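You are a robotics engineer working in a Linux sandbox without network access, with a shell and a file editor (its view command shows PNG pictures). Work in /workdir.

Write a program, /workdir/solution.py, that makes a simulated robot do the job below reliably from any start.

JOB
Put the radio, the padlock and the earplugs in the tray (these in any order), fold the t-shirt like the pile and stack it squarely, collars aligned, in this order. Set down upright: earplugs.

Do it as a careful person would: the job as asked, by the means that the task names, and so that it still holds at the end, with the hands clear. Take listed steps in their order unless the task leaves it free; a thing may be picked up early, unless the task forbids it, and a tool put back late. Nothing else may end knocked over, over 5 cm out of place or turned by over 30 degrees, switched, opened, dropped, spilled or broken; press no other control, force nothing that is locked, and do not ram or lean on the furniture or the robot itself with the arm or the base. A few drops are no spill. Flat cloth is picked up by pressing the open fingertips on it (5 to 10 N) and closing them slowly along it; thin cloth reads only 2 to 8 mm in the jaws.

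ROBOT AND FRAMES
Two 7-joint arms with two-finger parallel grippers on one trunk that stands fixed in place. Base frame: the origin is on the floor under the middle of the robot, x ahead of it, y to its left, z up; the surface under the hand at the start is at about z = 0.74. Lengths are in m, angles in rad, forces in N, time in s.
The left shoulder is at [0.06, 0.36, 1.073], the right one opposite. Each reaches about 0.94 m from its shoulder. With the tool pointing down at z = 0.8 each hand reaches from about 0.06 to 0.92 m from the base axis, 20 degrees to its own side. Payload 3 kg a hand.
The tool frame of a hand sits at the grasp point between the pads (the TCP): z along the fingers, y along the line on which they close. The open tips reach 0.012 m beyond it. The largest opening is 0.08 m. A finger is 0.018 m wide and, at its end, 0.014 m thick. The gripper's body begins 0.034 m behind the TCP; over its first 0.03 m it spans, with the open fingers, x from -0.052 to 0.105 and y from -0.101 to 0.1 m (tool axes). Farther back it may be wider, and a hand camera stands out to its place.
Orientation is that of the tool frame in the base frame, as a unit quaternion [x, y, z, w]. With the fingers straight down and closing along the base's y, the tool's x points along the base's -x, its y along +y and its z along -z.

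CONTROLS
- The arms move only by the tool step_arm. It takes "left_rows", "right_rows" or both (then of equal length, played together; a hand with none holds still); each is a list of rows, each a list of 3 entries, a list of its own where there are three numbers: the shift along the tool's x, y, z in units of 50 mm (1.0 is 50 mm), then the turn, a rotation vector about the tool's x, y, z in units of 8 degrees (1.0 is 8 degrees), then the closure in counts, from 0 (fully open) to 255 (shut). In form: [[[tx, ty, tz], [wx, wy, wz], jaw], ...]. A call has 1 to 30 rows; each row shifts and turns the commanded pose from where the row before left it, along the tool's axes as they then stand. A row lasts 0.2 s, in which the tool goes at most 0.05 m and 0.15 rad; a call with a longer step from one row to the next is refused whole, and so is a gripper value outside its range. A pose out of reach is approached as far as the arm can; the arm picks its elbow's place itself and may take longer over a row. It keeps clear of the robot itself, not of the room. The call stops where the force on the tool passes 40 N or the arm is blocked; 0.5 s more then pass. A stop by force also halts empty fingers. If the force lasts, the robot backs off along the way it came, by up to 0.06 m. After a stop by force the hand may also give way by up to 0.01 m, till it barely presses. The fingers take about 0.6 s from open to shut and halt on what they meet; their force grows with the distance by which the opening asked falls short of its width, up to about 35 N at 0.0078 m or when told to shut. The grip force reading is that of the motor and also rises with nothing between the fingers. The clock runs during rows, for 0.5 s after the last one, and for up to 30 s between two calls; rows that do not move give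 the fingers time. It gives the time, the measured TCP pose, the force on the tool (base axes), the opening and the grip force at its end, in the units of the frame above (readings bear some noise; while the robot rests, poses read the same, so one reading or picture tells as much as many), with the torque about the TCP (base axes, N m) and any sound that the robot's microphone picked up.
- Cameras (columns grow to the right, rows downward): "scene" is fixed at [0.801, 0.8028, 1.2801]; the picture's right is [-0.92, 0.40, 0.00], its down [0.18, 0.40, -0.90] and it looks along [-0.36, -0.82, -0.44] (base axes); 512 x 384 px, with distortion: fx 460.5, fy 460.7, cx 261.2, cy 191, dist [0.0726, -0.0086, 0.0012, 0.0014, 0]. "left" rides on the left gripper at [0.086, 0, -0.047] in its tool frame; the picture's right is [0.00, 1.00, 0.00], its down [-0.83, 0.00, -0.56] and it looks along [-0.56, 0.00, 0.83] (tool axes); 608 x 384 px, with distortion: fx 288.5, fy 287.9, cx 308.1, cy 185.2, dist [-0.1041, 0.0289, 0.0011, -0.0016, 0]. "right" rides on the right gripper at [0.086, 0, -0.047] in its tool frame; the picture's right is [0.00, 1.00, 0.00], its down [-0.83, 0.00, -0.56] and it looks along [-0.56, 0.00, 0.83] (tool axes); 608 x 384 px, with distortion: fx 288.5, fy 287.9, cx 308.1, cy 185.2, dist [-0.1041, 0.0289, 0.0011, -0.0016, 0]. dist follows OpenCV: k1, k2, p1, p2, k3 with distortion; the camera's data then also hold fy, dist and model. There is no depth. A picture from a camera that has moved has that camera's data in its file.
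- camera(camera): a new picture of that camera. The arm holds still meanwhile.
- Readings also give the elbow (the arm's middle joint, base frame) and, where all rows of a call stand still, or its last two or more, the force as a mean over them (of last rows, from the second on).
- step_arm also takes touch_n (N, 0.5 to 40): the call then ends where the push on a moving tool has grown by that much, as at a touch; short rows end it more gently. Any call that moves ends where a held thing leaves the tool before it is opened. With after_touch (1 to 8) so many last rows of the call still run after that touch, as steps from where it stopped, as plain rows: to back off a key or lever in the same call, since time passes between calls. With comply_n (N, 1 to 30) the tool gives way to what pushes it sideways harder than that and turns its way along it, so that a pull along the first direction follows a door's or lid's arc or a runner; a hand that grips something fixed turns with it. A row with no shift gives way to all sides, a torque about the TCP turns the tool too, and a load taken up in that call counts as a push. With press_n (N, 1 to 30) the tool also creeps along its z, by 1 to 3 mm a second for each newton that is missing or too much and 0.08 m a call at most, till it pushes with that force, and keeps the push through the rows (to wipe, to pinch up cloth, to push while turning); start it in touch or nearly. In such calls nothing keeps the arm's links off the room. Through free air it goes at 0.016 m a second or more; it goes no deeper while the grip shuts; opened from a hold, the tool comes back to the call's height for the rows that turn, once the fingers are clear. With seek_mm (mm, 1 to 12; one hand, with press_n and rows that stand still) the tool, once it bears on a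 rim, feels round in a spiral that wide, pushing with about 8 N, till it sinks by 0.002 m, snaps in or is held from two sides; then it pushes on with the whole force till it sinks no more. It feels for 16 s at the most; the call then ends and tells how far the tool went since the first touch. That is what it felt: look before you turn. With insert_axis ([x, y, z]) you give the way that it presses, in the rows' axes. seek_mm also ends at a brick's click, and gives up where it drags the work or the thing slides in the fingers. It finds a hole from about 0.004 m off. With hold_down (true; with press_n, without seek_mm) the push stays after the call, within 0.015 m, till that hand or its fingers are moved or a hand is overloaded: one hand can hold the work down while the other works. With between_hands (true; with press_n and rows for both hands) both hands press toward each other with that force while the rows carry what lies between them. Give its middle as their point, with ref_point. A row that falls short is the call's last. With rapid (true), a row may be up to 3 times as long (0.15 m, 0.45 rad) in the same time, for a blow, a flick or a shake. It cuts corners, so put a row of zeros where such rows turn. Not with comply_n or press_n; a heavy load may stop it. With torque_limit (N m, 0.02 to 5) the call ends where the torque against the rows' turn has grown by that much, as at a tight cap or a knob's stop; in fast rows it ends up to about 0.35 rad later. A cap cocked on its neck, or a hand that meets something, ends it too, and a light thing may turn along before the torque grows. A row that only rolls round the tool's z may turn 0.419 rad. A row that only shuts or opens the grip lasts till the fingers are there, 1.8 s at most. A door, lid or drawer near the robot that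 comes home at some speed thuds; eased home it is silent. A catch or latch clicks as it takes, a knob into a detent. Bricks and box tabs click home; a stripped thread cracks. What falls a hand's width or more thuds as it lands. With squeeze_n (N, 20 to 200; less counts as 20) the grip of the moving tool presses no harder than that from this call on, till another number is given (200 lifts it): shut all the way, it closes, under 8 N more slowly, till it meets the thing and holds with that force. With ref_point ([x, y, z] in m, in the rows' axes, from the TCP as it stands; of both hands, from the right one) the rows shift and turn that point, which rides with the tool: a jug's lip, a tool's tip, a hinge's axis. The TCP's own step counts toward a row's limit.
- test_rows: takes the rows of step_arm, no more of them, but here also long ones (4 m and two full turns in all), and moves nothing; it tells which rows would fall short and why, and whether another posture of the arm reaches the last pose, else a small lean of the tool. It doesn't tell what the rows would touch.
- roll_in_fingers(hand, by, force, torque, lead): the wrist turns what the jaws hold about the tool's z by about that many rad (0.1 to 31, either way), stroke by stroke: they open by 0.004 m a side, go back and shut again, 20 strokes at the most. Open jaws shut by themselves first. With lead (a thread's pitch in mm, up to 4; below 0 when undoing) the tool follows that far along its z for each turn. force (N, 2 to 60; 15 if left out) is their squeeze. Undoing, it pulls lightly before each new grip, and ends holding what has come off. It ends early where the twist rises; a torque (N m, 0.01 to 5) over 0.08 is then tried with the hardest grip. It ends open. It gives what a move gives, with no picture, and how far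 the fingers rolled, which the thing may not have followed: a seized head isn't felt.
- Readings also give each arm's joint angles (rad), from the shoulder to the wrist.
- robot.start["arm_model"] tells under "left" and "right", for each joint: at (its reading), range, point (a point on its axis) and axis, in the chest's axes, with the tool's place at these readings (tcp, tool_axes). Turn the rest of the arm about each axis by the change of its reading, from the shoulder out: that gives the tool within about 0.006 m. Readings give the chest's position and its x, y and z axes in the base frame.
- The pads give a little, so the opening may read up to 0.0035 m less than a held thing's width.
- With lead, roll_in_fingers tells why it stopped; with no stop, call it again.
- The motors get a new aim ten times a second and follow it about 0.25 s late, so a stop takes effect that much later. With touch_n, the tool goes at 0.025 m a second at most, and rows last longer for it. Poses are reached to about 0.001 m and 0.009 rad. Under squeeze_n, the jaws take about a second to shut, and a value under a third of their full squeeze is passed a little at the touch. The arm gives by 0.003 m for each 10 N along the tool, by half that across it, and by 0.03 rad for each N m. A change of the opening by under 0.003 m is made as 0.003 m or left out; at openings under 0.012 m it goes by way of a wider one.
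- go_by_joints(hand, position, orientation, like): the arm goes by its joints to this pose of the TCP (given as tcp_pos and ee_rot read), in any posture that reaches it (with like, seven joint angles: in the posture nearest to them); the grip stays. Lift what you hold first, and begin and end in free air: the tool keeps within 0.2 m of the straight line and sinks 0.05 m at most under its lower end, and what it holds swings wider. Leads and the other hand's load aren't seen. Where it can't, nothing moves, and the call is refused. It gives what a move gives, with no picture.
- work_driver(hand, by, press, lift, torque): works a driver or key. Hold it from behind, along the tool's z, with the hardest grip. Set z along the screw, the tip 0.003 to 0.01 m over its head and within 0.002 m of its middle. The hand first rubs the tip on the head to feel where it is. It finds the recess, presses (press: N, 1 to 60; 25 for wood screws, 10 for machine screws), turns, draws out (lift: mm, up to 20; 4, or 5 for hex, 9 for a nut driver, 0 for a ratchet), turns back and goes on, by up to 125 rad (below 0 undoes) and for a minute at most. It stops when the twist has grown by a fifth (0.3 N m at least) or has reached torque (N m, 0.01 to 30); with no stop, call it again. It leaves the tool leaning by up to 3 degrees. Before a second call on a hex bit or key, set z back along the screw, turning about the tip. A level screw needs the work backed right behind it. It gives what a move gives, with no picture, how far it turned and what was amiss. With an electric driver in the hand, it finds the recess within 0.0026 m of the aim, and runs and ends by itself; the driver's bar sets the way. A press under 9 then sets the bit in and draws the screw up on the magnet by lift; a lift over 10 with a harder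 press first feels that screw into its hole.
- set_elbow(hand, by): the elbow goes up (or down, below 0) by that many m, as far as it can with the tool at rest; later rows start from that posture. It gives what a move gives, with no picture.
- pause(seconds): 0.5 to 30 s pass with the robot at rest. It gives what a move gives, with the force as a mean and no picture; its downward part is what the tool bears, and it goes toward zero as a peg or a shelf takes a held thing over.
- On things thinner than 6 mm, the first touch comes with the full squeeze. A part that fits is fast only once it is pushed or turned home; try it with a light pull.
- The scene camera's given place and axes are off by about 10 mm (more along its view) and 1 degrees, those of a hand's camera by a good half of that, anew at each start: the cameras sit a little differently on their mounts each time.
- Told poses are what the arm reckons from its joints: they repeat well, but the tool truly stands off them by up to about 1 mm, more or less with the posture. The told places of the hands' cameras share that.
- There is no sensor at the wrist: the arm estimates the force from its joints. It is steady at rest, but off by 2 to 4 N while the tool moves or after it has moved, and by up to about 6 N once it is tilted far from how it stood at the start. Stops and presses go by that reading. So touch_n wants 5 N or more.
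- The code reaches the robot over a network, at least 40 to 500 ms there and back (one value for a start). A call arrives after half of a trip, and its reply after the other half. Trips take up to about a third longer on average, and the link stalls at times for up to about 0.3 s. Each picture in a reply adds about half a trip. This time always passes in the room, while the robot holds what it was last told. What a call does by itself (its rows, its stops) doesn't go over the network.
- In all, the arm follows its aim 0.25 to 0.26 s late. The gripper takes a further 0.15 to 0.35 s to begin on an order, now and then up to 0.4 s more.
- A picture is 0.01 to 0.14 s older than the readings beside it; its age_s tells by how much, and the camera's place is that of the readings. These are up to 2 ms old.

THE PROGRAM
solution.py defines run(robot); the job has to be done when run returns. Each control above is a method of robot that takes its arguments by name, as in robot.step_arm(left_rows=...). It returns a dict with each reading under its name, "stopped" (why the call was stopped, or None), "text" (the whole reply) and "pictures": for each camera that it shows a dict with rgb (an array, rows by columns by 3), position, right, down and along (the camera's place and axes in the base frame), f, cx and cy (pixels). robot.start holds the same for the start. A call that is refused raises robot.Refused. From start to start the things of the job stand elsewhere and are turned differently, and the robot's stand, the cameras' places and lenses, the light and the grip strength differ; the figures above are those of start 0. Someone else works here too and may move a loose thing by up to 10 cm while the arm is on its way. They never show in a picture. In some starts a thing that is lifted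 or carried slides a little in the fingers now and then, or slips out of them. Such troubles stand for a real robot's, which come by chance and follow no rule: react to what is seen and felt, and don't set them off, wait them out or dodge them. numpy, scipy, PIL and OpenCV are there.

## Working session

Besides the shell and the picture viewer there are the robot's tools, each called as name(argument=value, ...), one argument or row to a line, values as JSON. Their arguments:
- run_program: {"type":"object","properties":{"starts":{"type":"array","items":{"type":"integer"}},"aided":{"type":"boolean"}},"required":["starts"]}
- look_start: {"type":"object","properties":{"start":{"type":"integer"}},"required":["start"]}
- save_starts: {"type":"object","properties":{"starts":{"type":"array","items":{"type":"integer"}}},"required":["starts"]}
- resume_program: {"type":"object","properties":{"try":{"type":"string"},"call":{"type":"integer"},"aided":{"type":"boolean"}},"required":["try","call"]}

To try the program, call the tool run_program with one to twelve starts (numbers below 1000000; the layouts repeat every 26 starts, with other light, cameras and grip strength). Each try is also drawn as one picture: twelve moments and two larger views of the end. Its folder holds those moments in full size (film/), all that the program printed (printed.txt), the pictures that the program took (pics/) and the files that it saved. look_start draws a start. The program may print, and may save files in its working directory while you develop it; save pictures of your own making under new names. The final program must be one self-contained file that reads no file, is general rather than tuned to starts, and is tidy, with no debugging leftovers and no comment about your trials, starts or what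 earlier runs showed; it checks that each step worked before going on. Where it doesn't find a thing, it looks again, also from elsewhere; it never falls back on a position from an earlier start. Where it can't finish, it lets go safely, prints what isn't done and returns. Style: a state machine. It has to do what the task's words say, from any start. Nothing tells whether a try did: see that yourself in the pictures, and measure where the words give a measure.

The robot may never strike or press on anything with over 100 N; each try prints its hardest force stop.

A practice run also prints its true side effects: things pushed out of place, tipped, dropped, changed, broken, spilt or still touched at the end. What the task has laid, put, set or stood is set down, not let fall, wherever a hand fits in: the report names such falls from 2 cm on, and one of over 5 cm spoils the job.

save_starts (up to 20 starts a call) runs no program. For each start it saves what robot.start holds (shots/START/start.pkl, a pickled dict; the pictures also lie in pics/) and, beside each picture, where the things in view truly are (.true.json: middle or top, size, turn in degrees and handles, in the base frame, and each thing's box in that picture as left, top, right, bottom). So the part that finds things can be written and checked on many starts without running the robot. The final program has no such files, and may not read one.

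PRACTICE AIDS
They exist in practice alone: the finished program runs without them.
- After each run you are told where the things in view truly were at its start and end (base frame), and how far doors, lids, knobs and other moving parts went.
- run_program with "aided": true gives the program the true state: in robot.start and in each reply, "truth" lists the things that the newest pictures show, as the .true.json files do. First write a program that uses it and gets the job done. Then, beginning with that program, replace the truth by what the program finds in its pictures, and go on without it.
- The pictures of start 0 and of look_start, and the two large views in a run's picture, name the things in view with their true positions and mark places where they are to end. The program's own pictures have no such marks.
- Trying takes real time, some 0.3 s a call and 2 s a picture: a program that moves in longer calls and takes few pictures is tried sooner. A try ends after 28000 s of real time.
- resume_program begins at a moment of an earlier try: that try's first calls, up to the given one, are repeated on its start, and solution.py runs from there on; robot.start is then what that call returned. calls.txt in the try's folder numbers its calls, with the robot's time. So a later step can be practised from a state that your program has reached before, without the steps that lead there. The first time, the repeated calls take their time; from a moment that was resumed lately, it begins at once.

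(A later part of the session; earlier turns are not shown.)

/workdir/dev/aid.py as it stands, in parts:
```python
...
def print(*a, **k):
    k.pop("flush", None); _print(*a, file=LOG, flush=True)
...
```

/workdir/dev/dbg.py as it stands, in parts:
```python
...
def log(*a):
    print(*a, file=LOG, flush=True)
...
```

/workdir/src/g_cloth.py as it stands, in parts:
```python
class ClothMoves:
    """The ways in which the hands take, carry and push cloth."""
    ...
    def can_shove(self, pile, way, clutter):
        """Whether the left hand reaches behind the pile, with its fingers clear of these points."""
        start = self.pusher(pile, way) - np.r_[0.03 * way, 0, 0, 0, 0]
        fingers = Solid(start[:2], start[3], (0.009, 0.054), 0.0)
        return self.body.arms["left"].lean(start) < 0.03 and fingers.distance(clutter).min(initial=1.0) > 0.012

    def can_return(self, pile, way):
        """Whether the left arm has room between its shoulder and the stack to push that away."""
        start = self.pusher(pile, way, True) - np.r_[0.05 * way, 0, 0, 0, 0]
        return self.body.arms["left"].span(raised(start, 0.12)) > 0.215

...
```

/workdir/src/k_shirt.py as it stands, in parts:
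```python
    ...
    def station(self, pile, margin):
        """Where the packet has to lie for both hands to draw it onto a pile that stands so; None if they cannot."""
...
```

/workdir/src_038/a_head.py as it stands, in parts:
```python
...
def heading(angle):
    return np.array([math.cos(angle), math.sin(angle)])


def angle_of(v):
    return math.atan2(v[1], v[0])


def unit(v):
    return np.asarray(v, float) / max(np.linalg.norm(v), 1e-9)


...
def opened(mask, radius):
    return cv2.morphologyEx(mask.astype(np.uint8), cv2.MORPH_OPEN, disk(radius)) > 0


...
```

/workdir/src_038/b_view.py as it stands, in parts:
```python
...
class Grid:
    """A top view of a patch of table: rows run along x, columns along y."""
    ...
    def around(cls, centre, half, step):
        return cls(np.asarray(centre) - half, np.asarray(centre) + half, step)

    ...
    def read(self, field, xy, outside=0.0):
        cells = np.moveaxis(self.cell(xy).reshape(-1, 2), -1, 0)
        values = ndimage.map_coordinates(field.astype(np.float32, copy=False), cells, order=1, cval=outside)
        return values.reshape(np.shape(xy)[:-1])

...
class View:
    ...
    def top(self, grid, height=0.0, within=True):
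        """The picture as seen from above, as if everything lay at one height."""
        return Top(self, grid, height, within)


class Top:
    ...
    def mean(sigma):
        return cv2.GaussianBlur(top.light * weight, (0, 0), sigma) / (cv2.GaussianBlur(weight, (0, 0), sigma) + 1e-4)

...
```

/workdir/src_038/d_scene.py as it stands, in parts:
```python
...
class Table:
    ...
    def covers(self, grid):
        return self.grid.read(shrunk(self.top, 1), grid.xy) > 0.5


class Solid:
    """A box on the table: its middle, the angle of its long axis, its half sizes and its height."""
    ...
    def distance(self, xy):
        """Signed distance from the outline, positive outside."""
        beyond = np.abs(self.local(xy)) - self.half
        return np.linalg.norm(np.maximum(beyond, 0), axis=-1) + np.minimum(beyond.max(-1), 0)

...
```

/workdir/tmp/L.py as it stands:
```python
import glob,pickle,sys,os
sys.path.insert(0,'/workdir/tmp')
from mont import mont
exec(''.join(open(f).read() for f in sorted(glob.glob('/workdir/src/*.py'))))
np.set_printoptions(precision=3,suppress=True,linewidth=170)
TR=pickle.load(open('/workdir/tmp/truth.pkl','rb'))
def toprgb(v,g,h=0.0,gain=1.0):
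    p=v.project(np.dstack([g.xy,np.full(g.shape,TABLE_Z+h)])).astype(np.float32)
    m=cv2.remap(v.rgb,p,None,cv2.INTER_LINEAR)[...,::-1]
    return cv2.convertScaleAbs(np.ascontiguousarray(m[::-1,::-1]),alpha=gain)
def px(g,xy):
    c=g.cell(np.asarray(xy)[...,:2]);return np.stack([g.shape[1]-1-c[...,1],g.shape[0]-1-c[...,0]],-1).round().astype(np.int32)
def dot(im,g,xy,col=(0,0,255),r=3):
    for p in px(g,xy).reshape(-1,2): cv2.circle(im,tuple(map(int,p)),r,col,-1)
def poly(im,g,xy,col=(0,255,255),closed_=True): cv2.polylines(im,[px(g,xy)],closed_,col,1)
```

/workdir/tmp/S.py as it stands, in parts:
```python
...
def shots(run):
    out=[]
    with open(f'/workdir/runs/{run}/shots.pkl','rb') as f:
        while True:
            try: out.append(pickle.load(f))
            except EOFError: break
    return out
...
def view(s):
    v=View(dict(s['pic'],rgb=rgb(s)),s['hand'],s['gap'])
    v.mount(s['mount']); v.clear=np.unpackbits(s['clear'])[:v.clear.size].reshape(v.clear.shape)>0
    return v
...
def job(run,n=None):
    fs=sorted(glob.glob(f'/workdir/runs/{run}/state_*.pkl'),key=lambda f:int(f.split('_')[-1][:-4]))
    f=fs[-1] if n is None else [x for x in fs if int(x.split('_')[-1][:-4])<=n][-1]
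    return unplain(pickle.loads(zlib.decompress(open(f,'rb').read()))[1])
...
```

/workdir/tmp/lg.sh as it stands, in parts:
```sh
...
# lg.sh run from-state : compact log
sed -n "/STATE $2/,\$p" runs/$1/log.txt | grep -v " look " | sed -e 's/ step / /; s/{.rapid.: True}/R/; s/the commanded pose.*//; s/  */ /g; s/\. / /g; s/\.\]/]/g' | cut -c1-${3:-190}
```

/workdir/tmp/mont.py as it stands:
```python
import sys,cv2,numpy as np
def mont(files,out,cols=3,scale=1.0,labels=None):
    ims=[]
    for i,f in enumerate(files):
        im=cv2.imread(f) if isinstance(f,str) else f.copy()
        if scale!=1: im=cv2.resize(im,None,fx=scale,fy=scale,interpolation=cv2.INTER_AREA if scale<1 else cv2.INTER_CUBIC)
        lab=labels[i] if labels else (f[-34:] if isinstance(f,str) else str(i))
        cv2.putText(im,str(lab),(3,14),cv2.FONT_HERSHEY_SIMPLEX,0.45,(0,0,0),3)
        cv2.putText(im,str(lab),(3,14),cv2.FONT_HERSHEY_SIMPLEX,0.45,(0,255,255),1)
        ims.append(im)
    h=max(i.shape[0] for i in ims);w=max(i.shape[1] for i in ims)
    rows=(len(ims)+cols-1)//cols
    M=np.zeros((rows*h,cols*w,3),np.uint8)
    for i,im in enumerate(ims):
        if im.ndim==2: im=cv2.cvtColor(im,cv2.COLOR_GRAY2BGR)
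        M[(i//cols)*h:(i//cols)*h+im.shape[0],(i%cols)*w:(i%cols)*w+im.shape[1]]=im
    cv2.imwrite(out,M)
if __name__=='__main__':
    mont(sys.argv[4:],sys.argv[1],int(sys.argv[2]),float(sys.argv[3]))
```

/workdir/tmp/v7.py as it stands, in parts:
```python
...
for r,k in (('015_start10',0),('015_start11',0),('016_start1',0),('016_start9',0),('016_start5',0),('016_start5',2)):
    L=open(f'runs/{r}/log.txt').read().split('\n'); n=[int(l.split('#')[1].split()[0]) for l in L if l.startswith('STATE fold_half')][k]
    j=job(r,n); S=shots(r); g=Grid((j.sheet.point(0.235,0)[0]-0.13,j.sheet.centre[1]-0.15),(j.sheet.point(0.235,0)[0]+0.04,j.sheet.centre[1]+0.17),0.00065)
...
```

View /workdir/tmp/a.png

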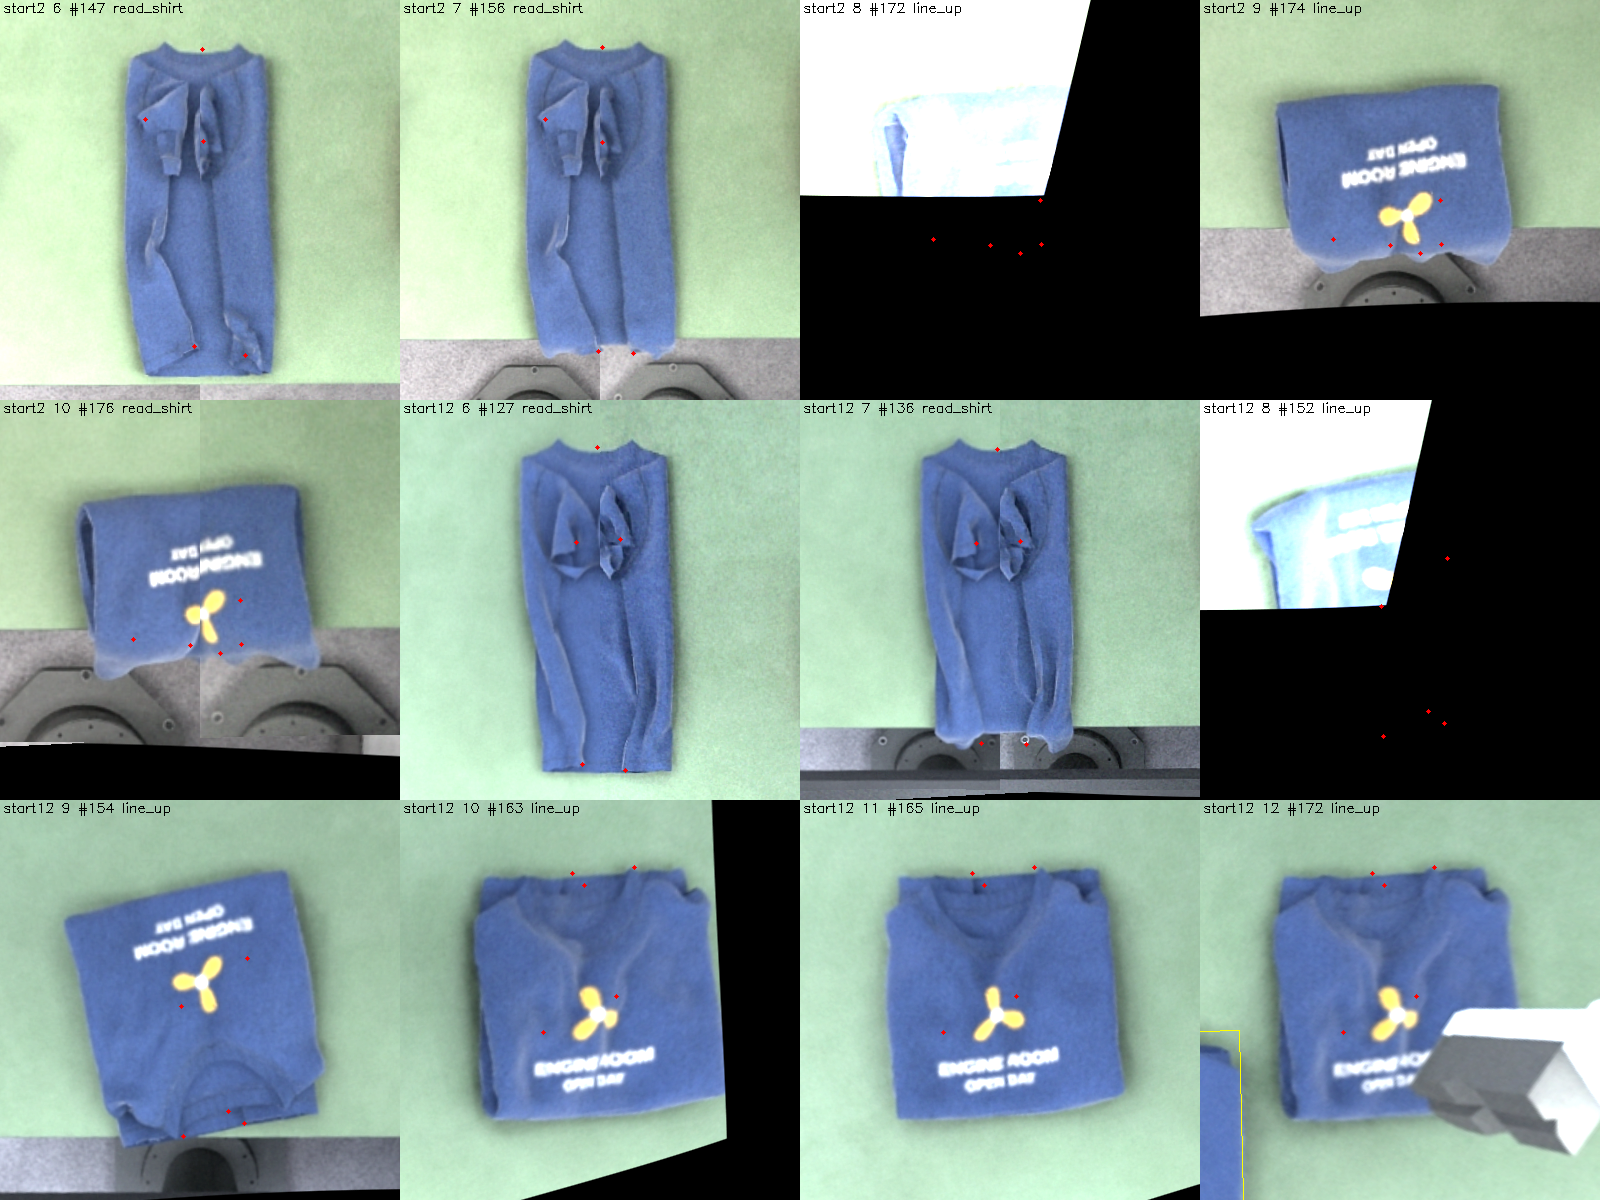

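```bash
cd /workdir && export PYTHONPATH=$PYTHONPATH:tmp && python3 - <<'EOF'
from S import *
np.set_printoptions(precision=3,suppress=True)
for r in ['040_start2','040_start12','038_start3','027_start1']:
    S=shots(r)
    k=[i for i,x in enumerate(S) if x['state']=='line_up']
    if not k: continue
    for i in (k[0]-1,k[0],k[1]):
        t=S[i]['truth']['blue t-shirt']; K=np.array(t['own_corners']+[t['neck']]); K[:,2]-=0.74
        print(r,S[i]['n'],K[:,[0,2]].tolist().__repr__()[:0],K[:,0],K[:,2],t['centre'],t.get('size'))
EOF
for r in 038_start3 027_start1; do n=$(grep -n "STATE fold_half" runs/$r/log.txt | head -1 | cut -d: -f1); sed -n "$((n-1)),$((n+12))p" runs/$r/log.txt | cut -c1-170; done; python3 - <<'EOF'
from PIL import Image
im=Image.open('/workdir/runs/040_start8/film.png'); print(im.size)
EOF
```

```text
040_start2 157  [0.367 0.371 0.707 0.674 0.811] [-0.02   0.006  0.027  0.014  0.002] [0.591, 0.006, 0.745] None
040_start2 172  [0.374 0.373 0.379 0.416 0.366] [-0.067 -0.038 -0.013  0.009 -0.086] [0.417, -0.004, 0.737] None
040_start2 174  [0.374 0.373 0.379 0.416 0.366] [-0.067 -0.038 -0.013  0.009 -0.086] [0.417, -0.004, 0.737] None
040_start12 137  [0.216 0.217 0.507 0.51  0.644] [-0.048 -0.045  0.015  0.014  0.002] [0.426, 0.011, 0.744] None
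040_start12 152  [0.258 0.246 0.369 0.415 0.27 ] [0.014 0.007 0.009 0.016 0.006] [0.376, 0.001, 0.753] None
040_start12 154  [0.258 0.246 0.369 0.415 0.27 ] [0.014 0.007 0.009 0.016 0.006] [0.376, 0.001, 0.753] None
038_start3 154  [0.298 0.313 0.592 0.613 0.741] [-0.028 -0.056  0.019  0.01   0.002] [0.525, -0.005, 0.744] None
038_start3 168  [0.399 0.358 0.502 0.509 0.386] [0.014 0.01  0.005 0.006 0.008] [0.496, -0.042, 0.752] None
038_start3 170  [0.399 0.358 0.502 0.509 0.386] [0.014 0.01  0.005 0.006 0.008] [0.496, -0.042, 0.752] None
027_start1 137  [0.354 0.362 0.684 0.685 0.813] [-0.012  0.005  0.016  0.026  0.002] [0.594, -0.018, 0.746] None
027_start1 151  [0.44  0.432 0.528 0.563 0.428] [0.005 0.014 0.014 0.005 0.007] [0.54, -0.029, 0.753] None
027_start1 153  [0.44  0.432 0.528 0.563 0.428] [0.005 0.014 0.014 0.005 0.007] [0.54, -0.029, 0.753] None
   area 0.0874 sheet (array([0.511, 0.005]), array([0.472, 0.352]), 0.142) packet None pile (array([0.615, 0.42 ]), array([0.218, 0.197]), np.float64(0.181)) goal None Fa
STATE fold_half after #154 cpu 19.0
  #155 [288.2|1191] step n=7 {'rapid': True} l:[0.704 0.112 0.8  ] g30.0 F[ 1. -1.  1.] r:[ 0.727 -0.057  0.8  ] g30.0 F[ 0. -1.  2.] 
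  #156 [289.5|1197] step n=2  l:[0.705 0.11  0.762] g29.6 F[-2. -0. -1.] r:[ 0.728 -0.06   0.761] g30.0 F[-1. -1.  2.] 
  #157 [292.4|1232] step n=11 {'press_n': 7} l:[0.696 0.099 0.758] g3.3 F[-1.  2.  7.] r:[ 0.717 -0.052  0.757] g3.0 F[ 2. -2.  7.] 
  #158 [297.1|1306] step n=20  l:[0.29  0.01  0.769] g3.3 F[2. 1. 3.] r:[ 0.342 -0.147  0.772] g2.6 F[-1.  1.  2.] 
  #159 [298.5|1320] step n=3  l:[0.29  0.01  0.774] g30.3 F[ 2.  2. -0.] r:[ 0.342 -0.147  0.776] g29.6 F[-1.  1.  0.] 
  #160 [300.0|1331] step n=4  l:[0.29  0.011 0.909] g30.3 F[-0.  0. -0.] r:[ 0.343 -0.147  0.91 ] g29.6 F[2. 0. 0.] 
  #161 [302.6|1338] go_b n= {'hand': 'right'} l:[0.29 0.01 0.91] g30.3 F[-1.  1.  0.] r:[ 0.42 -0.4   1.08] g29.6 F[1. 2. 1.] 
  #162 [304.4|1340] step n=5 {'rapid': True} l:[ 0.44  -0.028  0.81 ] g79.9 F[-0. -0. -0.] 
  #163 [305.6|1343] step n=2  l:[ 0.439 -0.028  0.764] g79.9 F[1. 0. 0.] 
  #164 [307.9|1358] step n=8 {'press_n': 4} l:[ 0.563 -0.028  0.761] g79.9 F[-3.  1.  5.] 
  #165 [309.2|1363] step n=3  l:[ 0.563 -0.028  0.878] g79.9 F[ 1. -1. -1.] 
STATE line_up after #165 cpu 19.4
   area 0.0914 sheet (array([ 0.581, -0.018]), array([0.479, 0.352]), 0.047) packet None drag None pile (array([0.647, 0.295]), array([0.219, 0.197]), np.float64(-0.172))
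STATE fold_half after #137 cpu 2.4
  #138 [240.6|38] step n=8 {'rapid': True} l:[0.781 0.089 0.8  ] g29.7 F[-1.  1.  1.] r:[ 0.783 -0.108  0.799] g30.2 F[ 1.  1. -1.] 
  #139 [241.8|42] step n=2  l:[0.782 0.089 0.761] g29.7 F[0. 2. 0.] r:[ 0.786 -0.108  0.762] g30.2 F[-1.  1. -1.] 
  #140 [244.5|59] step n=11 {'press_n': 7} l:[0.773 0.079 0.758] g3.6 F[0. 2. 7.] r:[ 0.776 -0.1    0.757] g3.1 F[ 2. -0.  7.] 
  #141 [249.1|91] step n=20  l:[0.373 0.067 0.77 ] g3.6 F[-1.  0.  0.] r:[ 0.387 -0.122  0.769] g2.8 F[1. 0. 1.] 
  #142 [250.3|100] step n=3  l:[0.374 0.068 0.774] g30.5 F[-1.  1. -0.] r:[ 0.386 -0.122  0.773] g29.7 F[ 0.  1. -2.] 
  #143 [251.8|112] step n=4  l:[0.374 0.067 0.91 ] g30.5 F[-0.  1.  0.] r:[ 0.387 -0.122  0.91 ] g29.7 F[ 1.  1. -2.] 
  #144 [254.1|121] go_b n= {'hand': 'right'} l:[0.373 0.067 0.91 ] g30.5 F[-0.  1.  0.] r:[ 0.42 -0.4   1.08] g29.7 F[ 1.  1. -0.] 
  #145 [256.0|123] step n=5 {'rapid': True} l:[ 0.508 -0.022  0.81 ] g80.1 F[ 0.  1. -0.] 
  #146 [257.0|127] step n=2  l:[ 0.506 -0.024  0.764] g80.1 F[-1. -0.  2.] 
  #147 [259.2|143] step n=8 {'press_n': 4} l:[ 0.613 -0.022  0.76 ] g79.8 F[-2.  1.  4.] 
  #148 [260.3|150] step n=3  l:[ 0.612 -0.023  0.879] g80.1 F[ 0.  1. -1.] 
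STATE line_up after #148 cpu 2.8
(1280, 1000)
```

```bash
cd /workdir && for r in runs/0[0-3]*; do if [ -f $r/log.txt ] && grep -q -E "STATE fold_half|fold_half" $r/log.txt; then n=$(grep -n "STATE fold_half" $r/log.txt | head -1 | cut -d: -f1); echo "== $r"; [ -n "$n" ] && sed -n "$((n-1)),$((n+6))p" $r/log.txt | grep -E "area|n=(1[3-9]|2[0-9])" | cut -c1-150; fi; done; grep -ln "overhang\|OVERHANG" dev/*.py src_015/* runs/0[012]*/solution.py | head -30
```

```text
== runs/015_start1
   area 0.0919 sheet (array([ 0.598, -0.044]), array([0.47 , 0.352]), 0.124) packet None drag None pile (array([0.647, 0.295]), array([0.219, 0.196]),
  #130 [236.7|1077] step n=20  l:[0.382 0.016 0.77 ] g3.4 F[-1. -0.  1.] r:[ 0.402 -0.152  0.771] g2.8 F[1. 2. 1.] 
== runs/015_start10
   area 0.0927 sheet (array([0.599, 0.017]), array([0.47 , 0.352]), 0.085) packet None drag None pile (array([0.612, 0.465]), array([0.22 , 0.198]), n
  #139 [246.8|1019] step n=20  l:[0.386 0.083 0.773] g3.5 F[-2. -1.  2.] r:[ 0.399 -0.086  0.773] g3.5 F[-1.  1.  3.] 
== runs/015_start11
   area 0.0912 sheet (array([0.584, 0.038]), array([0.47 , 0.352]), 0.167) packet None drag None pile (array([0.745, 0.384]), array([0.218, 0.195]), n
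  #145 [262.2|1021] step n=20  l:[0.368 0.088 0.771] g4.1 F[ 0. -1. -0.] r:[ 0.398 -0.077  0.772] g2.4 F[-1. -1.  1.] 
== runs/015_start9
   area 0.0948 sheet (array([ 0.608, -0.129]), array([0.47 , 0.352]), 0.035) packet None drag None pile (array([0.677, 0.221]), array([0.219, 0.198]),
== runs/016_start1
   area 0.0994 sheet (array([ 0.635, -0.053]), array([0.479, 0.352]), 0.059) packet None drag None pile (array([0.647, 0.295]), array([0.219, 0.197]),
  #130 [235.7|990] step n=20  l:[0.441 0.034 0.772] g2.8 F[-1.  0.  2.] r:[ 0.461 -0.148  0.771] g2.8 F[1. 1. 1.] 
== runs/016_start5
   area 0.0961 sheet (array([0.634, 0.007]), array([0.478, 0.352]), 0.014) packet None drag None pile (array([0.677, 0.519]), array([0.218, 0.195]), n
== runs/016_start9
   area 0.085 sheet (array([ 0.584, -0.126]), array([0.47 , 0.352]), 0.04) packet None drag None pile (array([0.677, 0.222]), array([0.219, 0.198]), n
  #140 [252.1|1050] step n=19  l:[ 0.439 -0.058  0.774] g2.9 F[-0. -1.  2.] r:[ 0.462 -0.223  0.771] g2.7 F[-1.  0.  1.] 
== runs/018_start1
   area 0.1022 sheet (array([ 0.638, -0.051]), array([0.481, 0.352]), 0.063) packet None drag None pile (array([0.647, 0.295]), array([0.219, 0.197]),
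== runs/027_start1
   area 0.0914 sheet (array([ 0.581, -0.018]), array([0.479, 0.352]), 0.047) packet None drag None pile (array([0.647, 0.295]), array([0.219, 0.197]),
  #141 [249.1|91] step n=20  l:[0.373 0.067 0.77 ] g3.6 F[-1.  0.  0.] r:[ 0.387 -0.122  0.769] g2.8 F[1. 0. 1.] 
== runs/038_start3
   area 0.0874 sheet (array([0.511, 0.005]), array([0.472, 0.352]), 0.142) packet None pile (array([0.615, 0.42 ]), array([0.218, 0.197]), np.float64(
  #158 [297.1|1306] step n=20  l:[0.29  0.01  0.769] g3.3 F[2. 1. 3.] r:[ 0.342 -0.147  0.772] g2.6 F[-1.  1.  2.] 
src_015/k_shirt.py
runs/015_start0/solution.py
runs/015_start1/solution.py
runs/015_start10/solution.py
runs/015_start11/solution.py
runs/015_start19/solution.py
runs/015_start9/solution.py
runs/016_start0/solution.py
runs/016_start1/solution.py
runs/016_start10/solution.py
runs/016_start12/solution.py
runs/016_start5/solution.py
runs/016_start9/solution.py
runs/017_start1/solution.py
runs/018_start1/solution.py
runs/019_start1/solution.py
runs/020_start1/solution.py
runs/021_start1/solution.py
runs/022_start1/solution.py
runs/023_start1/solution.py
runs/024_start1/solution.py
runs/025_start1/solution.py
runs/026_start1/solution.py
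runs/027_start1/solution.py
runs/028_start1/solution.py
runs/029_start1/solution.py
```

```bash
cd /workdir && export PYTHONPATH=$PYTHONPATH:tmp && python3 - <<'EOF'
from S import *
ims=[]
for r in ['015_start1','015_start10','015_start11','016_start1','016_start9','017_start1','018_start1','019_start1']:
    try: S=shots(r)
    except Exception as e: print(r,e); continue
    L=open(f'runs/{r}/log.txt').read().split('\n')
    n=[int(l.split('#')[1].split()[0]) for l in L if l.startswith('STATE fold_half')]
    if not n: print(r,'none'); continue
    after=[x for x in S if x['n']>n[0] and x['hand']!='scene'][:3]
    best=None
    for x in after:
        t=x['truth']['blue t-shirt']; c=np.array(t['centre'][:2]); g=Grid.around(c,0.2-1e-6,0.001)
        v=view(x); cov=v.top(g,0.02).seen.mean()
        if best is None or cov>best[0]: best=cov,toprgb(v,g,0.02),g,t,x
    if best:
        _,im,g,t,x=best; im=cv2.convertScaleAbs(im,alpha=1.4); dot(im,g,np.array(t['own_corners']+[t['neck']]),(0,0,255),2); cv2.putText(im,f"{r} #{x['n']}",(3,12),0,0.45,(0,0,0),1); ims.append(im[:400,:400]); print(r,np.array(t['own_corners']+[t['neck']])[:,0])
while len(ims)%3: ims.append(ims[0]*0)
cv2.imwrite('tmp/a.png',np.vstack([np.hstack(ims[i:i+3]) for i in range(0,len(ims),3)]))
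EOF
```

```text
015_start1 [0.384 0.367 0.456 0.443 0.354]
015_start10 [0.368 0.382 0.451 0.479 0.353]
015_start11 [0.397 0.391 0.462 0.464 0.359]
016_start1 [0.399 0.421 0.506 0.528 0.415]
016_start9 [0.375 0.412 0.523 0.552 0.477]
017_start1 [Errno 2] No such file or directory: '/workdir/runs/017_start1/shots.pkl'
018_start1 [0.406 0.426 0.495 0.527 0.478]
019_start1 none
```

View /workdir/tmp/a.png

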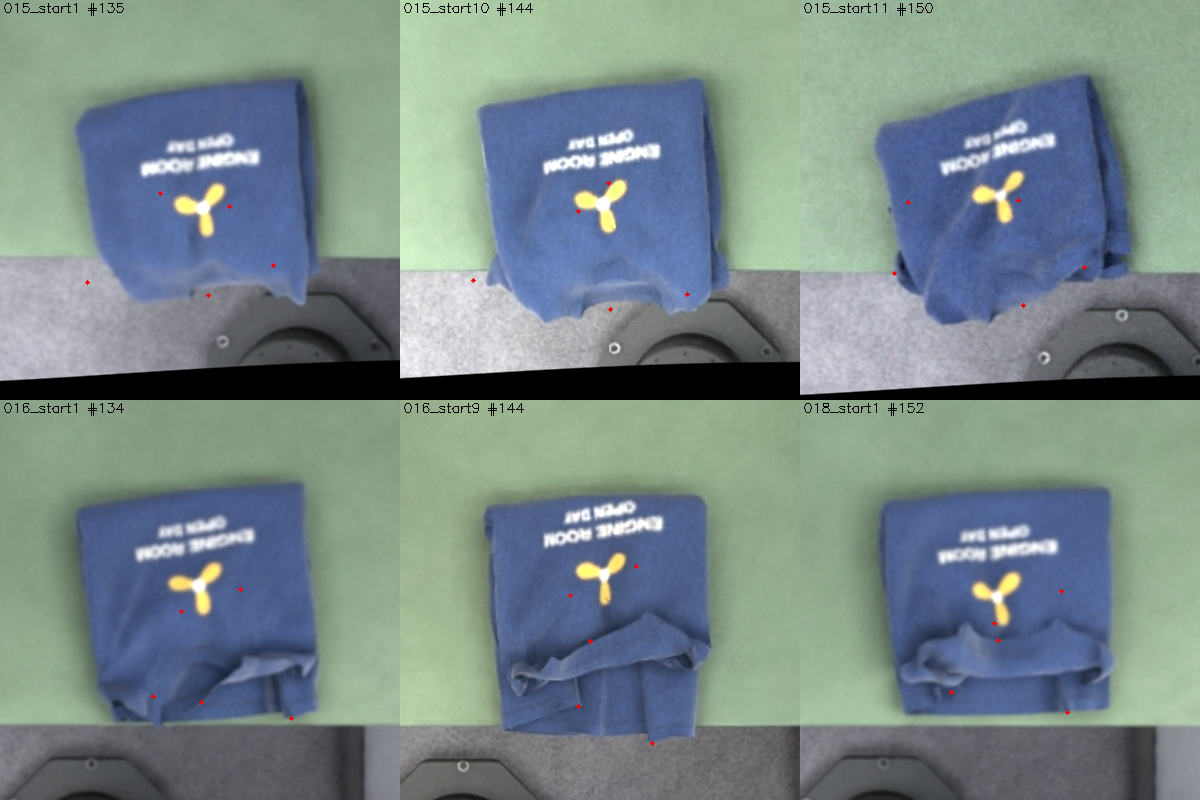

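```bash
cd /workdir && export PYTHONPATH=$PYTHONPATH:tmp && n=$(grep -n "STATE pull_pile" runs/040_start19/log.txt | head -1 | cut -d: -f1); sed -n "$((n-3)),$((n+75))p" runs/040_start19/log.txt | grep -v " look " | sed -e 's/ step / /; s/{.rapid.: True}/R/; s/the commanded pose.*//; s/  */ /g; s/\. / /g; s/\.\]/]/g; s/array//g; s/SHIRT.*PILE/PILE/; s/area.* pile/pile/' | cut -c1-150; echo; n=$(grep -n "STATE pull_pile" runs/040_start0/log.txt | head -1 | cut -d: -f1); sed -n "$((n-3)),$((n+16))p" runs/040_start0/log.txt | grep -v " look " | sed -e 's/ step / /; s/{.rapid.: True}/R/; s/the commanded pose.*//; s/  */ /g; s/\. / /g; s/\.\]/]/g; s/array//g; s/SHIRT.*PILE/PILE/; s/area.* pile/pile/' | cut -c1-150
```

```text
 PILE [([0.847, 0.517], -76.0), ([0.857, 0.53], -79.0)]
 pile (([0.84 , 0.516]), ([0.218, 0.2 ]), np.float64(0.206)) goal -0.0 False
STATE pull_pile after #212 cpu 24.9
 #213 [368.9|1643] n=5 R l:[0.834 0.518 0.84 ] g80.0 F[ 1 1 -1] 
 #214 [369.9|1644] n=2 l:[0.835 0.515 0.801] g80.0 F[ 2 0 -1] 
 #215 [370.9|1646] n=1 {'touch_n': 7} l:[0.834 0.515 0.794] g80.0 F[ 2 0 -0] 
 #216 [377.5|1662] n=30 {'press_n': 8} l:[0.734 0.495 0.788] g80.0 F[6 1 8] 
 #217 [378.3|1665] n=1 {'press_n': 8} l:[0.725 0.493 0.79 ] g80.0 F[6 1 4] 
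 #218 [379.5|1667] n=3 l:[0.724 0.493 0.907] g80.0 F[ 2 1 -1] 
STATE line_up after #218 cpu 25.2
 #219 [382.6|1671] go_b n= {'hand': 'left'} l:[0.777 0.527 1.12 ] g80.0 F[ 2 1 -2] r:[ 0.42 -0.32 1.08] g30.4 F[-0 0 2] 
 PILE [([0.764, 0.501], -75.0), ([0.775, 0.514], -78.0)]
 pile (([0.764, 0.504]), ([0.224, 0.203]), np.float64(0.219)) goal -0.0 False
STATE pull_pile after #220 cpu 25.9
 #221 [385.6|1676] n=7 R l:[0.784 0.508 0.839] g80.0 F[ 2 1 -2] 
 #222 [386.6|1677] n=2 l:[0.784 0.508 0.801] g80.0 F[ 1 1 -1] 
 #223 [387.4|1678] n=1 {'touch_n': 7} l:[0.784 0.508 0.794] g80.0 F[ 2 1 -1] 
 #224 [394.1|1696] n=30 {'press_n': 8} l:[0.682 0.487 0.789] g80.0 F[5 3 6] 
 #225 [394.9|1698] n=1 {'press_n': 8} l:[0.675 0.485 0.79 ] g80.0 F[5 1 2] 
 #226 [396.2|1701] n=3 l:[0.674 0.486 0.908] g80.0 F[ 2 -1 -1] 
STATE line_up after #226 cpu 26.1
 #227 [398.6|1704] go_b n= {'hand': 'left'} l:[0.683 0.487 1.121] g80.0 F[ 2 0 -1] r:[ 0.42 -0.32 1.08] g30.4 F[-1 1 1] 
 PILE [([0.703, 0.488], -76.0), ([0.715, 0.502], -79.0)]
 pile (([0.698, 0.486]), ([0.221, 0.199]), np.float64(0.216)) goal -0.0 False
STATE pull_pile after #228 cpu 27.1
 #229 [401.4|1709] n=5 R l:[0.716 0.489 0.841] g80.0 F[1 1 0] 
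 #230 [402.4|1710] n=2 l:[0.718 0.491 0.798] g80.0 F[ 2 2 -1] 
 #231 [403.2|1711] n=1 {'touch_n': 7} l:[0.717 0.49 0.794] g80.0 F[ 1 2 -1] 
 #232 [409.8|1726] n=30 {'press_n': 8} l:[0.616 0.47 0.789] g80.0 F[5 1 8] 
 #233 [410.6|1728] n=1 {'press_n': 8} l:[0.609 0.469 0.79 ] g80.0 F[3 1 2] 
 #234 [412.0|1729] n=3 l:[0.608 0.469 0.909] g80.0 F[ 2 0 -0] 
STATE line_up after #234 cpu 27.4
 #235 [414.4|1732] go_b n= {'hand': 'left'} l:[0.616 0.47 1.12 ] g80.0 F[ 3 1 -1] r:[ 0.42 -0.32 1.08] g30.4 F[-0 -1 -1] 
 PILE [([0.646, 0.477], -77.0), ([0.659, 0.49], -79.0)]
 pile (([0.641, 0.476]), ([0.221, 0.199]), np.float64(0.204)) goal -0.0 False
STATE pull_pile after #236 cpu 28.0
 #237 [416.8|1736] n=5 R l:[0.66 0.48 0.842] g80.0 F[ 0 0 -1] 
 #238 [417.9|1737] n=2 l:[0.661 0.48 0.797] g80.0 F[ 2 1 -2] 
 #239 [418.7|1738] n=1 {'touch_n': 7} l:[0.661 0.48 0.795] g80.0 F[ 2 1 -2] 
 #240 [425.3|1752] n=30 {'press_n': 8} l:[0.559 0.459 0.789] g80.0 F[4 2 8] 
 #241 [426.1|1754] n=1 {'press_n': 8} l:[0.551 0.458 0.79 ] g80.0 F[4 1 2] 
 #242 [427.4|1756] n=3 l:[0.551 0.458 0.909] g80.0 F[ 1 1 -2] 
STATE line_up after #242 cpu 28.3
 #243 [429.7|1759] go_b n= {'hand': 'left'} l:[0.561 0.46 1.12 ] g80.0 F[ 3 1 -1] r:[ 0.42 -0.32 1.08] g30.4 F[ 1 -1 1] 
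 PILE [([0.581, 0.464], -77.0), ([0.596, 0.478], -80.0)]
 pile (([0.559, 0.46 ]), ([0.259, 0.201]), np.float64(0.185)) goal -0.0 False
STATE pull_pile after #244 cpu 28.7
 #245 [432.0|1763] n=5 R l:[0.578 0.465 0.84 ] g80.0 F[ 1 0 -2] 
 #246 [433.0|1765] n=2 l:[0.578 0.463 0.799] g80.0 F[ 1 0 -2] 
 #247 [434.0|1766] n=1 {'touch_n': 7} l:[0.579 0.464 0.795] g80.0 F[ 2 1 -1] 
 #248 [440.7|1781] n=30 {'press_n': 8} l:[0.477 0.445 0.789] g79.7 F[6 4 8] 
 #249 [441.5|1783] n=1 {'press_n': 8} l:[0.468 0.442 0.79 ] g80.0 F[3 2 2] 
 #250 [442.8|1785] n=3 l:[0.468 0.441 0.909] g80.0 F[ 1 -0 -2] 
STATE line_up after #250 cpu 29.0
 #251 [445.2|1789] go_b n= {'hand': 'left'} l:[0.477 0.444 1.12 ] g80.0 F[ 2 1 -1] r:[ 0.42 -0.32 1.08] g30.4 F[1 2 0] 
 PILE [([0.512, 0.448], -82.0), ([0.534, 0.459], -85.0)]
 pile (([0.502, 0.447]), ([0.233, 0.204]), np.float64(0.123)) goal -0.0 False
STATE pull_pile after #252 cpu 29.5
 #253 [447.5|1798] n=5 R l:[0.521 0.45 0.841] g80.0 F[ 2 0 -0] 
 #254 [448.5|1799] n=2 l:[0.521 0.451 0.8 ] g80.0 F[ 1 0 -1] 
 #255 [449.7|1801] n=1 {'touch_n': 7} l:[0.521 0.45 0.794] g80.0 F[ 2 -0 -1] stopped in row 1 (left hand): the force on the tool changed by as much
 #256 [456.3|1815] n=30 {'press_n': 8} l:[0.419 0.43 0.763] g80.0 F[ 3 1 -1] 
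 #257 [457.8|1817] n=4 l:[0.419 0.43 0.91 ] g80.0 F[ 2 2 -2] 
STATE line_up after #257 cpu 29.8
 #258 [460.1|1819] go_b n= {'hand': 'left'} l:[0.421 0.43 1.12 ] g80.0 F[ 3 2 -2] r:[ 0.42 -0.32 1.08] g30.4 F[1 0 0] 
TROUBLE line_up the pile does not show as it should line 1912
 PILE [([0.512, 0.448], -82.0), ([0.533, 0.459], -85.0)]
 pile (([0.443, 0.435]), ([0.233, 0.204]), np.float64(0.123)) goal -0.0 False
STATE read_shirt after #259 cpu 30.0
 #260 [462.9|1826] n=4 R l:[0.618 0.211 1.19 ] g80.0 F[ 1 1 -1] r:[ 0.618 -0.138 1.19 ] g80.0 F[0 0 1] 

 PILE [([0.784, 0.327], -72.0), ([0.793, 0.34], -74.0)]
 pile (([0.783, 0.328]), ([0.223, 0.202]), np.float64(0.284)) goal -0.0 False
STATE pull_pile after #156 cpu 21.9
 #157 [297.1|1465] n=7 R l:[0.803 0.329 0.843] g80.0 F[-0 -0 0] 
 #158 [298.2|1467] n=2 l:[0.803 0.327 0.798] g80.0 F[-0 1 -1] 
 #159 [299.1|1468] n=1 {'touch_n': 7} l:[0.803 0.328 0.793] g80.0 F[-1 1 -1] 
 #160 [305.8|1489] n=30 {'press_n': 8} l:[0.7 0.332 0.788] g80.0 F[ 4 -0 8] 
 #161 [306.7|1491] n=1 {'press_n': 8} l:[0.691 0.332 0.79 ] g80.0 F[ 1 -1 8] 
 #162 [308.0|1494] n=3 l:[0.691 0.333 0.906] g80.0 F[ 1 1 -2] 
STATE line_up after #162 cpu 22.2
 #163 [310.6|1498] go_b n= {'hand': 'left'} l:[0.701 0.332 1.12 ] g80.0 F[ 0 -1 -2] r:[ 0.42 -0.4 1.08] g30.4 F[-1 0 2] 
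 #165 [314.3|1505] go_b n= {'hand': 'left'} l:[ 0.61 -0.029 1.1 ] g80.0 F[ 0 -0 -1] r:[ 0.42 -0.4 1.08] g30.4 F[1 1 2] 
TROUBLE line_up the t-shirt is not in view line 1917
 PILE [([0.718, 0.329], -72.0), ([0.728, 0.342], -75.0)]
 pile (([0.713, 0.327]), ([0.221, 0.2 ]), np.float64(0.281)) goal -0.0 False
STATE read_shirt after #166 cpu 23.4
 #167 [316.9|1510] n=5 R l:[0.569 0.128 1.191] g80.0 F[ 1 -0 -2] r:[ 0.568 -0.222 1.189] g80.0 F[ 1 -0 1] 
```

```bash
cd /workdir && export PYTHONPATH=$PYTHONPATH:tmp && cat tmp/L.py | head -30; cat > tmp/p2.py <<'EOF'
from S import *
np.set_printoptions(precision=3,suppress=True)
S=shots('040_start19'); ims=[]
for n in (220,228,236):
    j=job('040_start19',n); j.cloth=ClothMoves(j.body); x=[s for s in S if s['n']==n][0]; v=view(x)
    pile,table=j.pile,j.table
    grid = Grid.around(pile.centre, 0.3, 0.003); top=v.top(grid)
    m=opened(top.seen & ~top.table, 3) & (pile.distance(grid.xy) > 0.03) & table.covers(grid); clutter=grid.xy[m]
    ways=[heading(table.yaw + a) for a in np.radians(np.arange(180, 281, 5))]
    print(n,pile.centre,'edge',table.edge,'clear',[int(round(math.degrees(angle_of(w))%360)) for w in ways if j.cloth.can_shove(pile,w,clutter)],'reach',[int(round(math.degrees(angle_of(w))%360)) for w in ways if j.cloth.can_shove(pile,w,np.zeros((0,2)))])
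    ok=[]
    for xx in np.arange(0.56,0.72,0.02):
        print(round(xx,2),''.join('#' if j.station(Solid((xx,yy),pile.angle,pile.half,0.04),0.02) else '.' for yy in np.arange(0.5,0.0,-0.02)),''.join('#' if j.cloth.can_return(Solid((xx,yy),pile.angle,pile.half,0.04),unit(j.home.centre-(xx,yy))) else '.' for yy in np.arange(0.5,0.0,-0.02)))
    im=toprgb(v,Grid.around(pile.centre,0.3,0.0015),0); im=cv2.convertScaleAbs(im,alpha=1.4); mm=cv2.resize(m[::-1,::-1].astype(np.uint8),im.shape[1::-1])>0; im[mm]=im[mm]*0.5+np.array([0,0,120]); ims.append(im[:400,:400])
cv2.imwrite('tmp/a.png',np.hstack(ims))
EOF
python3 tmp/p2.py
```

```text
import glob,pickle,sys,os
sys.path.insert(0,'/workdir/tmp')
from mont import mont
exec(''.join(open(f).read() for f in sorted(glob.glob('/workdir/src/*.py'))))
np.set_printoptions(precision=3,suppress=True,linewidth=170)
TR=pickle.load(open('/workdir/tmp/truth.pkl','rb'))
def toprgb(v,g,h=0.0,gain=1.0):
    p=v.project(np.dstack([g.xy,np.full(g.shape,TABLE_Z+h)])).astype(np.float32)
    m=cv2.remap(v.rgb,p,None,cv2.INTER_LINEAR)[...,::-1]
    return cv2.convertScaleAbs(np.ascontiguousarray(m[::-1,::-1]),alpha=gain)
def px(g,xy):
    c=g.cell(np.asarray(xy)[...,:2]);return np.stack([g.shape[1]-1-c[...,1],g.shape[0]-1-c[...,0]],-1).round().astype(np.int32)
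def dot(im,g,xy,col=(0,0,255),r=3):
    for p in px(g,xy).reshape(-1,2): cv2.circle(im,tuple(map(int,p)),r,col,-1)
def poly(im,g,xy,col=(0,255,255),closed_=True): cv2.polylines(im,[px(g,xy)],closed_,col,1)
220 [0.764 0.504] edge 0.488 clear [265, 270, 275, 280] reach [265, 270, 275, 280]
0.56 .............#........... ........#################
0.58 ......................... #....####################
0.6 ......................... #########################
0.62 ......................... #########################
0.64 ......................... #########################
0.66 ......................... #########################
0.68 ......................... #########################
0.7 ......................... #########################
228 [0.698 0.486] edge 0.488 clear [180, 185, 190, 195, 200, 205, 210, 215, 220, 225, 230, 235, 240, 245, 250, 255, 260, 265, 270, 275, 280] reach [180, 185, 190, 195, 200, 205, 210, 215, 220, 225, 230, 235, 240, 245, 250, 255, 260, 265, 270, 275, 280]
0.56 .............#........... ........#################
0.58 ......................... ##...####################
0.6 ......................... #########################
0.62 ......................... #########################
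0.64 ......................... #########################
0.66 ......................... #########################
0.68 ......................... #########################
0.7 ......................... #########################
236 [0.641 0.476] edge 0.488 clear [180, 185, 190, 195, 200, 205, 210, 215, 220, 225, 230, 235, 240, 245, 250, 255, 260, 265, 270, 275, 280] reach [180, 185, 190, 195, 200, 205, 210, 215, 220, 225, 230, 235, 240, 245, 250, 255, 260, 265, 270, 275, 280]
0.56 .............#........... ........#################
0.58 ......................... ##...####################
0.6 ......................... #########################
0.62 ......................... #########################
0.64 ......................... #########################
0.66 ......................... #########################
0.68 ......................... #########################
0.7 ......................... #########################
```

View /workdir/tmp/a.png

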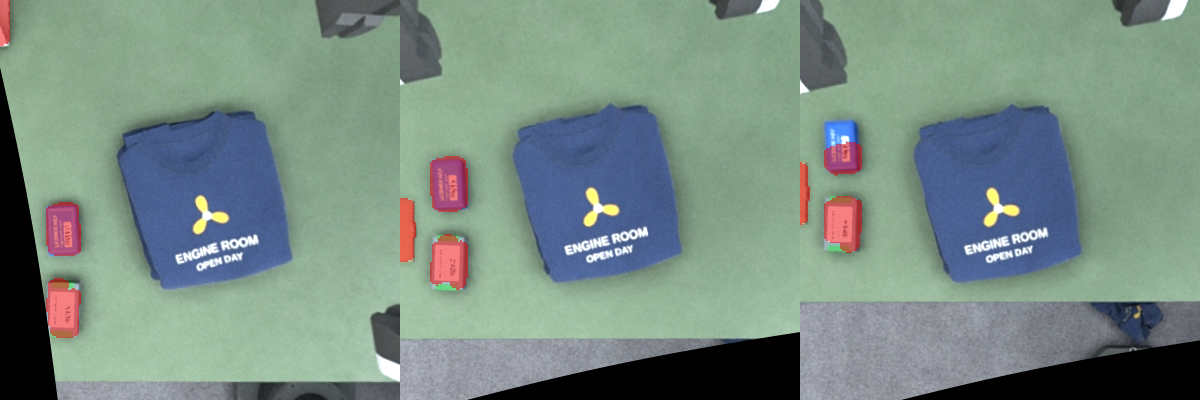

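```bash
cd /workdir && export PYTHONPATH=$PYTHONPATH:tmp && python3 - <<'EOF'
from L import *
print(type(TR), list(TR)[:3] if isinstance(TR,dict) else TR[:1])
for s in range(26):
    t=TR[s]; 
    if isinstance(t,list): t={x['name']:x for x in t}
    g=lambda n:[ (np.round(v['centre'][:2],2).tolist(), v.get('yaw')) for k,v in t.items() if k.startswith(n)][:1]
    print(s,g('tray'),g('folded'),g('blue t'))
EOF
```

```text
<class 'dict'> [3, 13, 23]
0 [([0.74, -0.4], -90.0)] [] [([0.75, 0.03], None)]
1 [([0.69, -0.45], -90.0)] [] [([0.71, -0.03], None)]
2 [([0.69, -0.4], -90.0)] [] [([0.63, 0.04], None)]
3 [([0.64, -0.4], -90.0)] [] [([0.59, 0.02], None)]
4 [([0.74, -0.4], -90.0)] [] [([0.72, 0.06], None)]
5 [([0.69, -0.35], -90.0)] [] [([0.72, 0.13], None)]
6 [([0.69, -0.35], -90.0)] [] [([0.65, 0.08], None)]
7 [([0.69, -0.35], -90.0)] [] [([0.7, 0.03], None)]
8 [([0.74, -0.45], -90.0)] [] [([0.72, -0.02], None)]
9 [([0.69, -0.65], -90.0)] [] [([0.67, -0.17], None)]
10 [([0.69, -0.35], -90.0)] [] [([0.61, 0.08], None)]
11 [([0.69, -0.35], -90.0)] [] [([0.71, 0.08], None)]
12 [([0.54, -0.4], -90.0)] [] [([0.48, 0.05], None)]
13 [([0.69, -0.35], -90.0)] [] [([0.65, 0.14], None)]
14 [([0.69, -0.35], -90.0)] [] [([0.69, 0.16], None)]
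15 [([0.62, -0.36], -160.0)] [] [([0.75, 0.14], None)]
16 [([0.64, -0.4], -90.0)] [] [([0.66, 0.07], None)]
17 [([0.54, -0.4], -90.0)] [] [([0.53, 0.0], None)]
18 [([0.79, -0.5], -90.0)] [] [([0.71, -0.08], None)]
19 [([0.79, -0.35], -90.0)] [] [([0.76, 0.13], None)]
20 [([0.69, -0.45], -90.0)] [] [([0.65, -0.02], None)]
21 [([0.88, 0.24], -45.0)] [] [([0.61, 0.51], None)]
22 [([0.64, -0.35], -90.0)] [] [([0.69, 0.04], None)]
23 [([0.69, -0.5], -90.0)] [] [([0.72, -0.01], None)]
24 [([0.69, -0.45], -90.0)] [] [([0.74, 0.0], None)]
25 [([0.59, -0.55], -90.0)] [] [([0.57, -0.15], None)]
```

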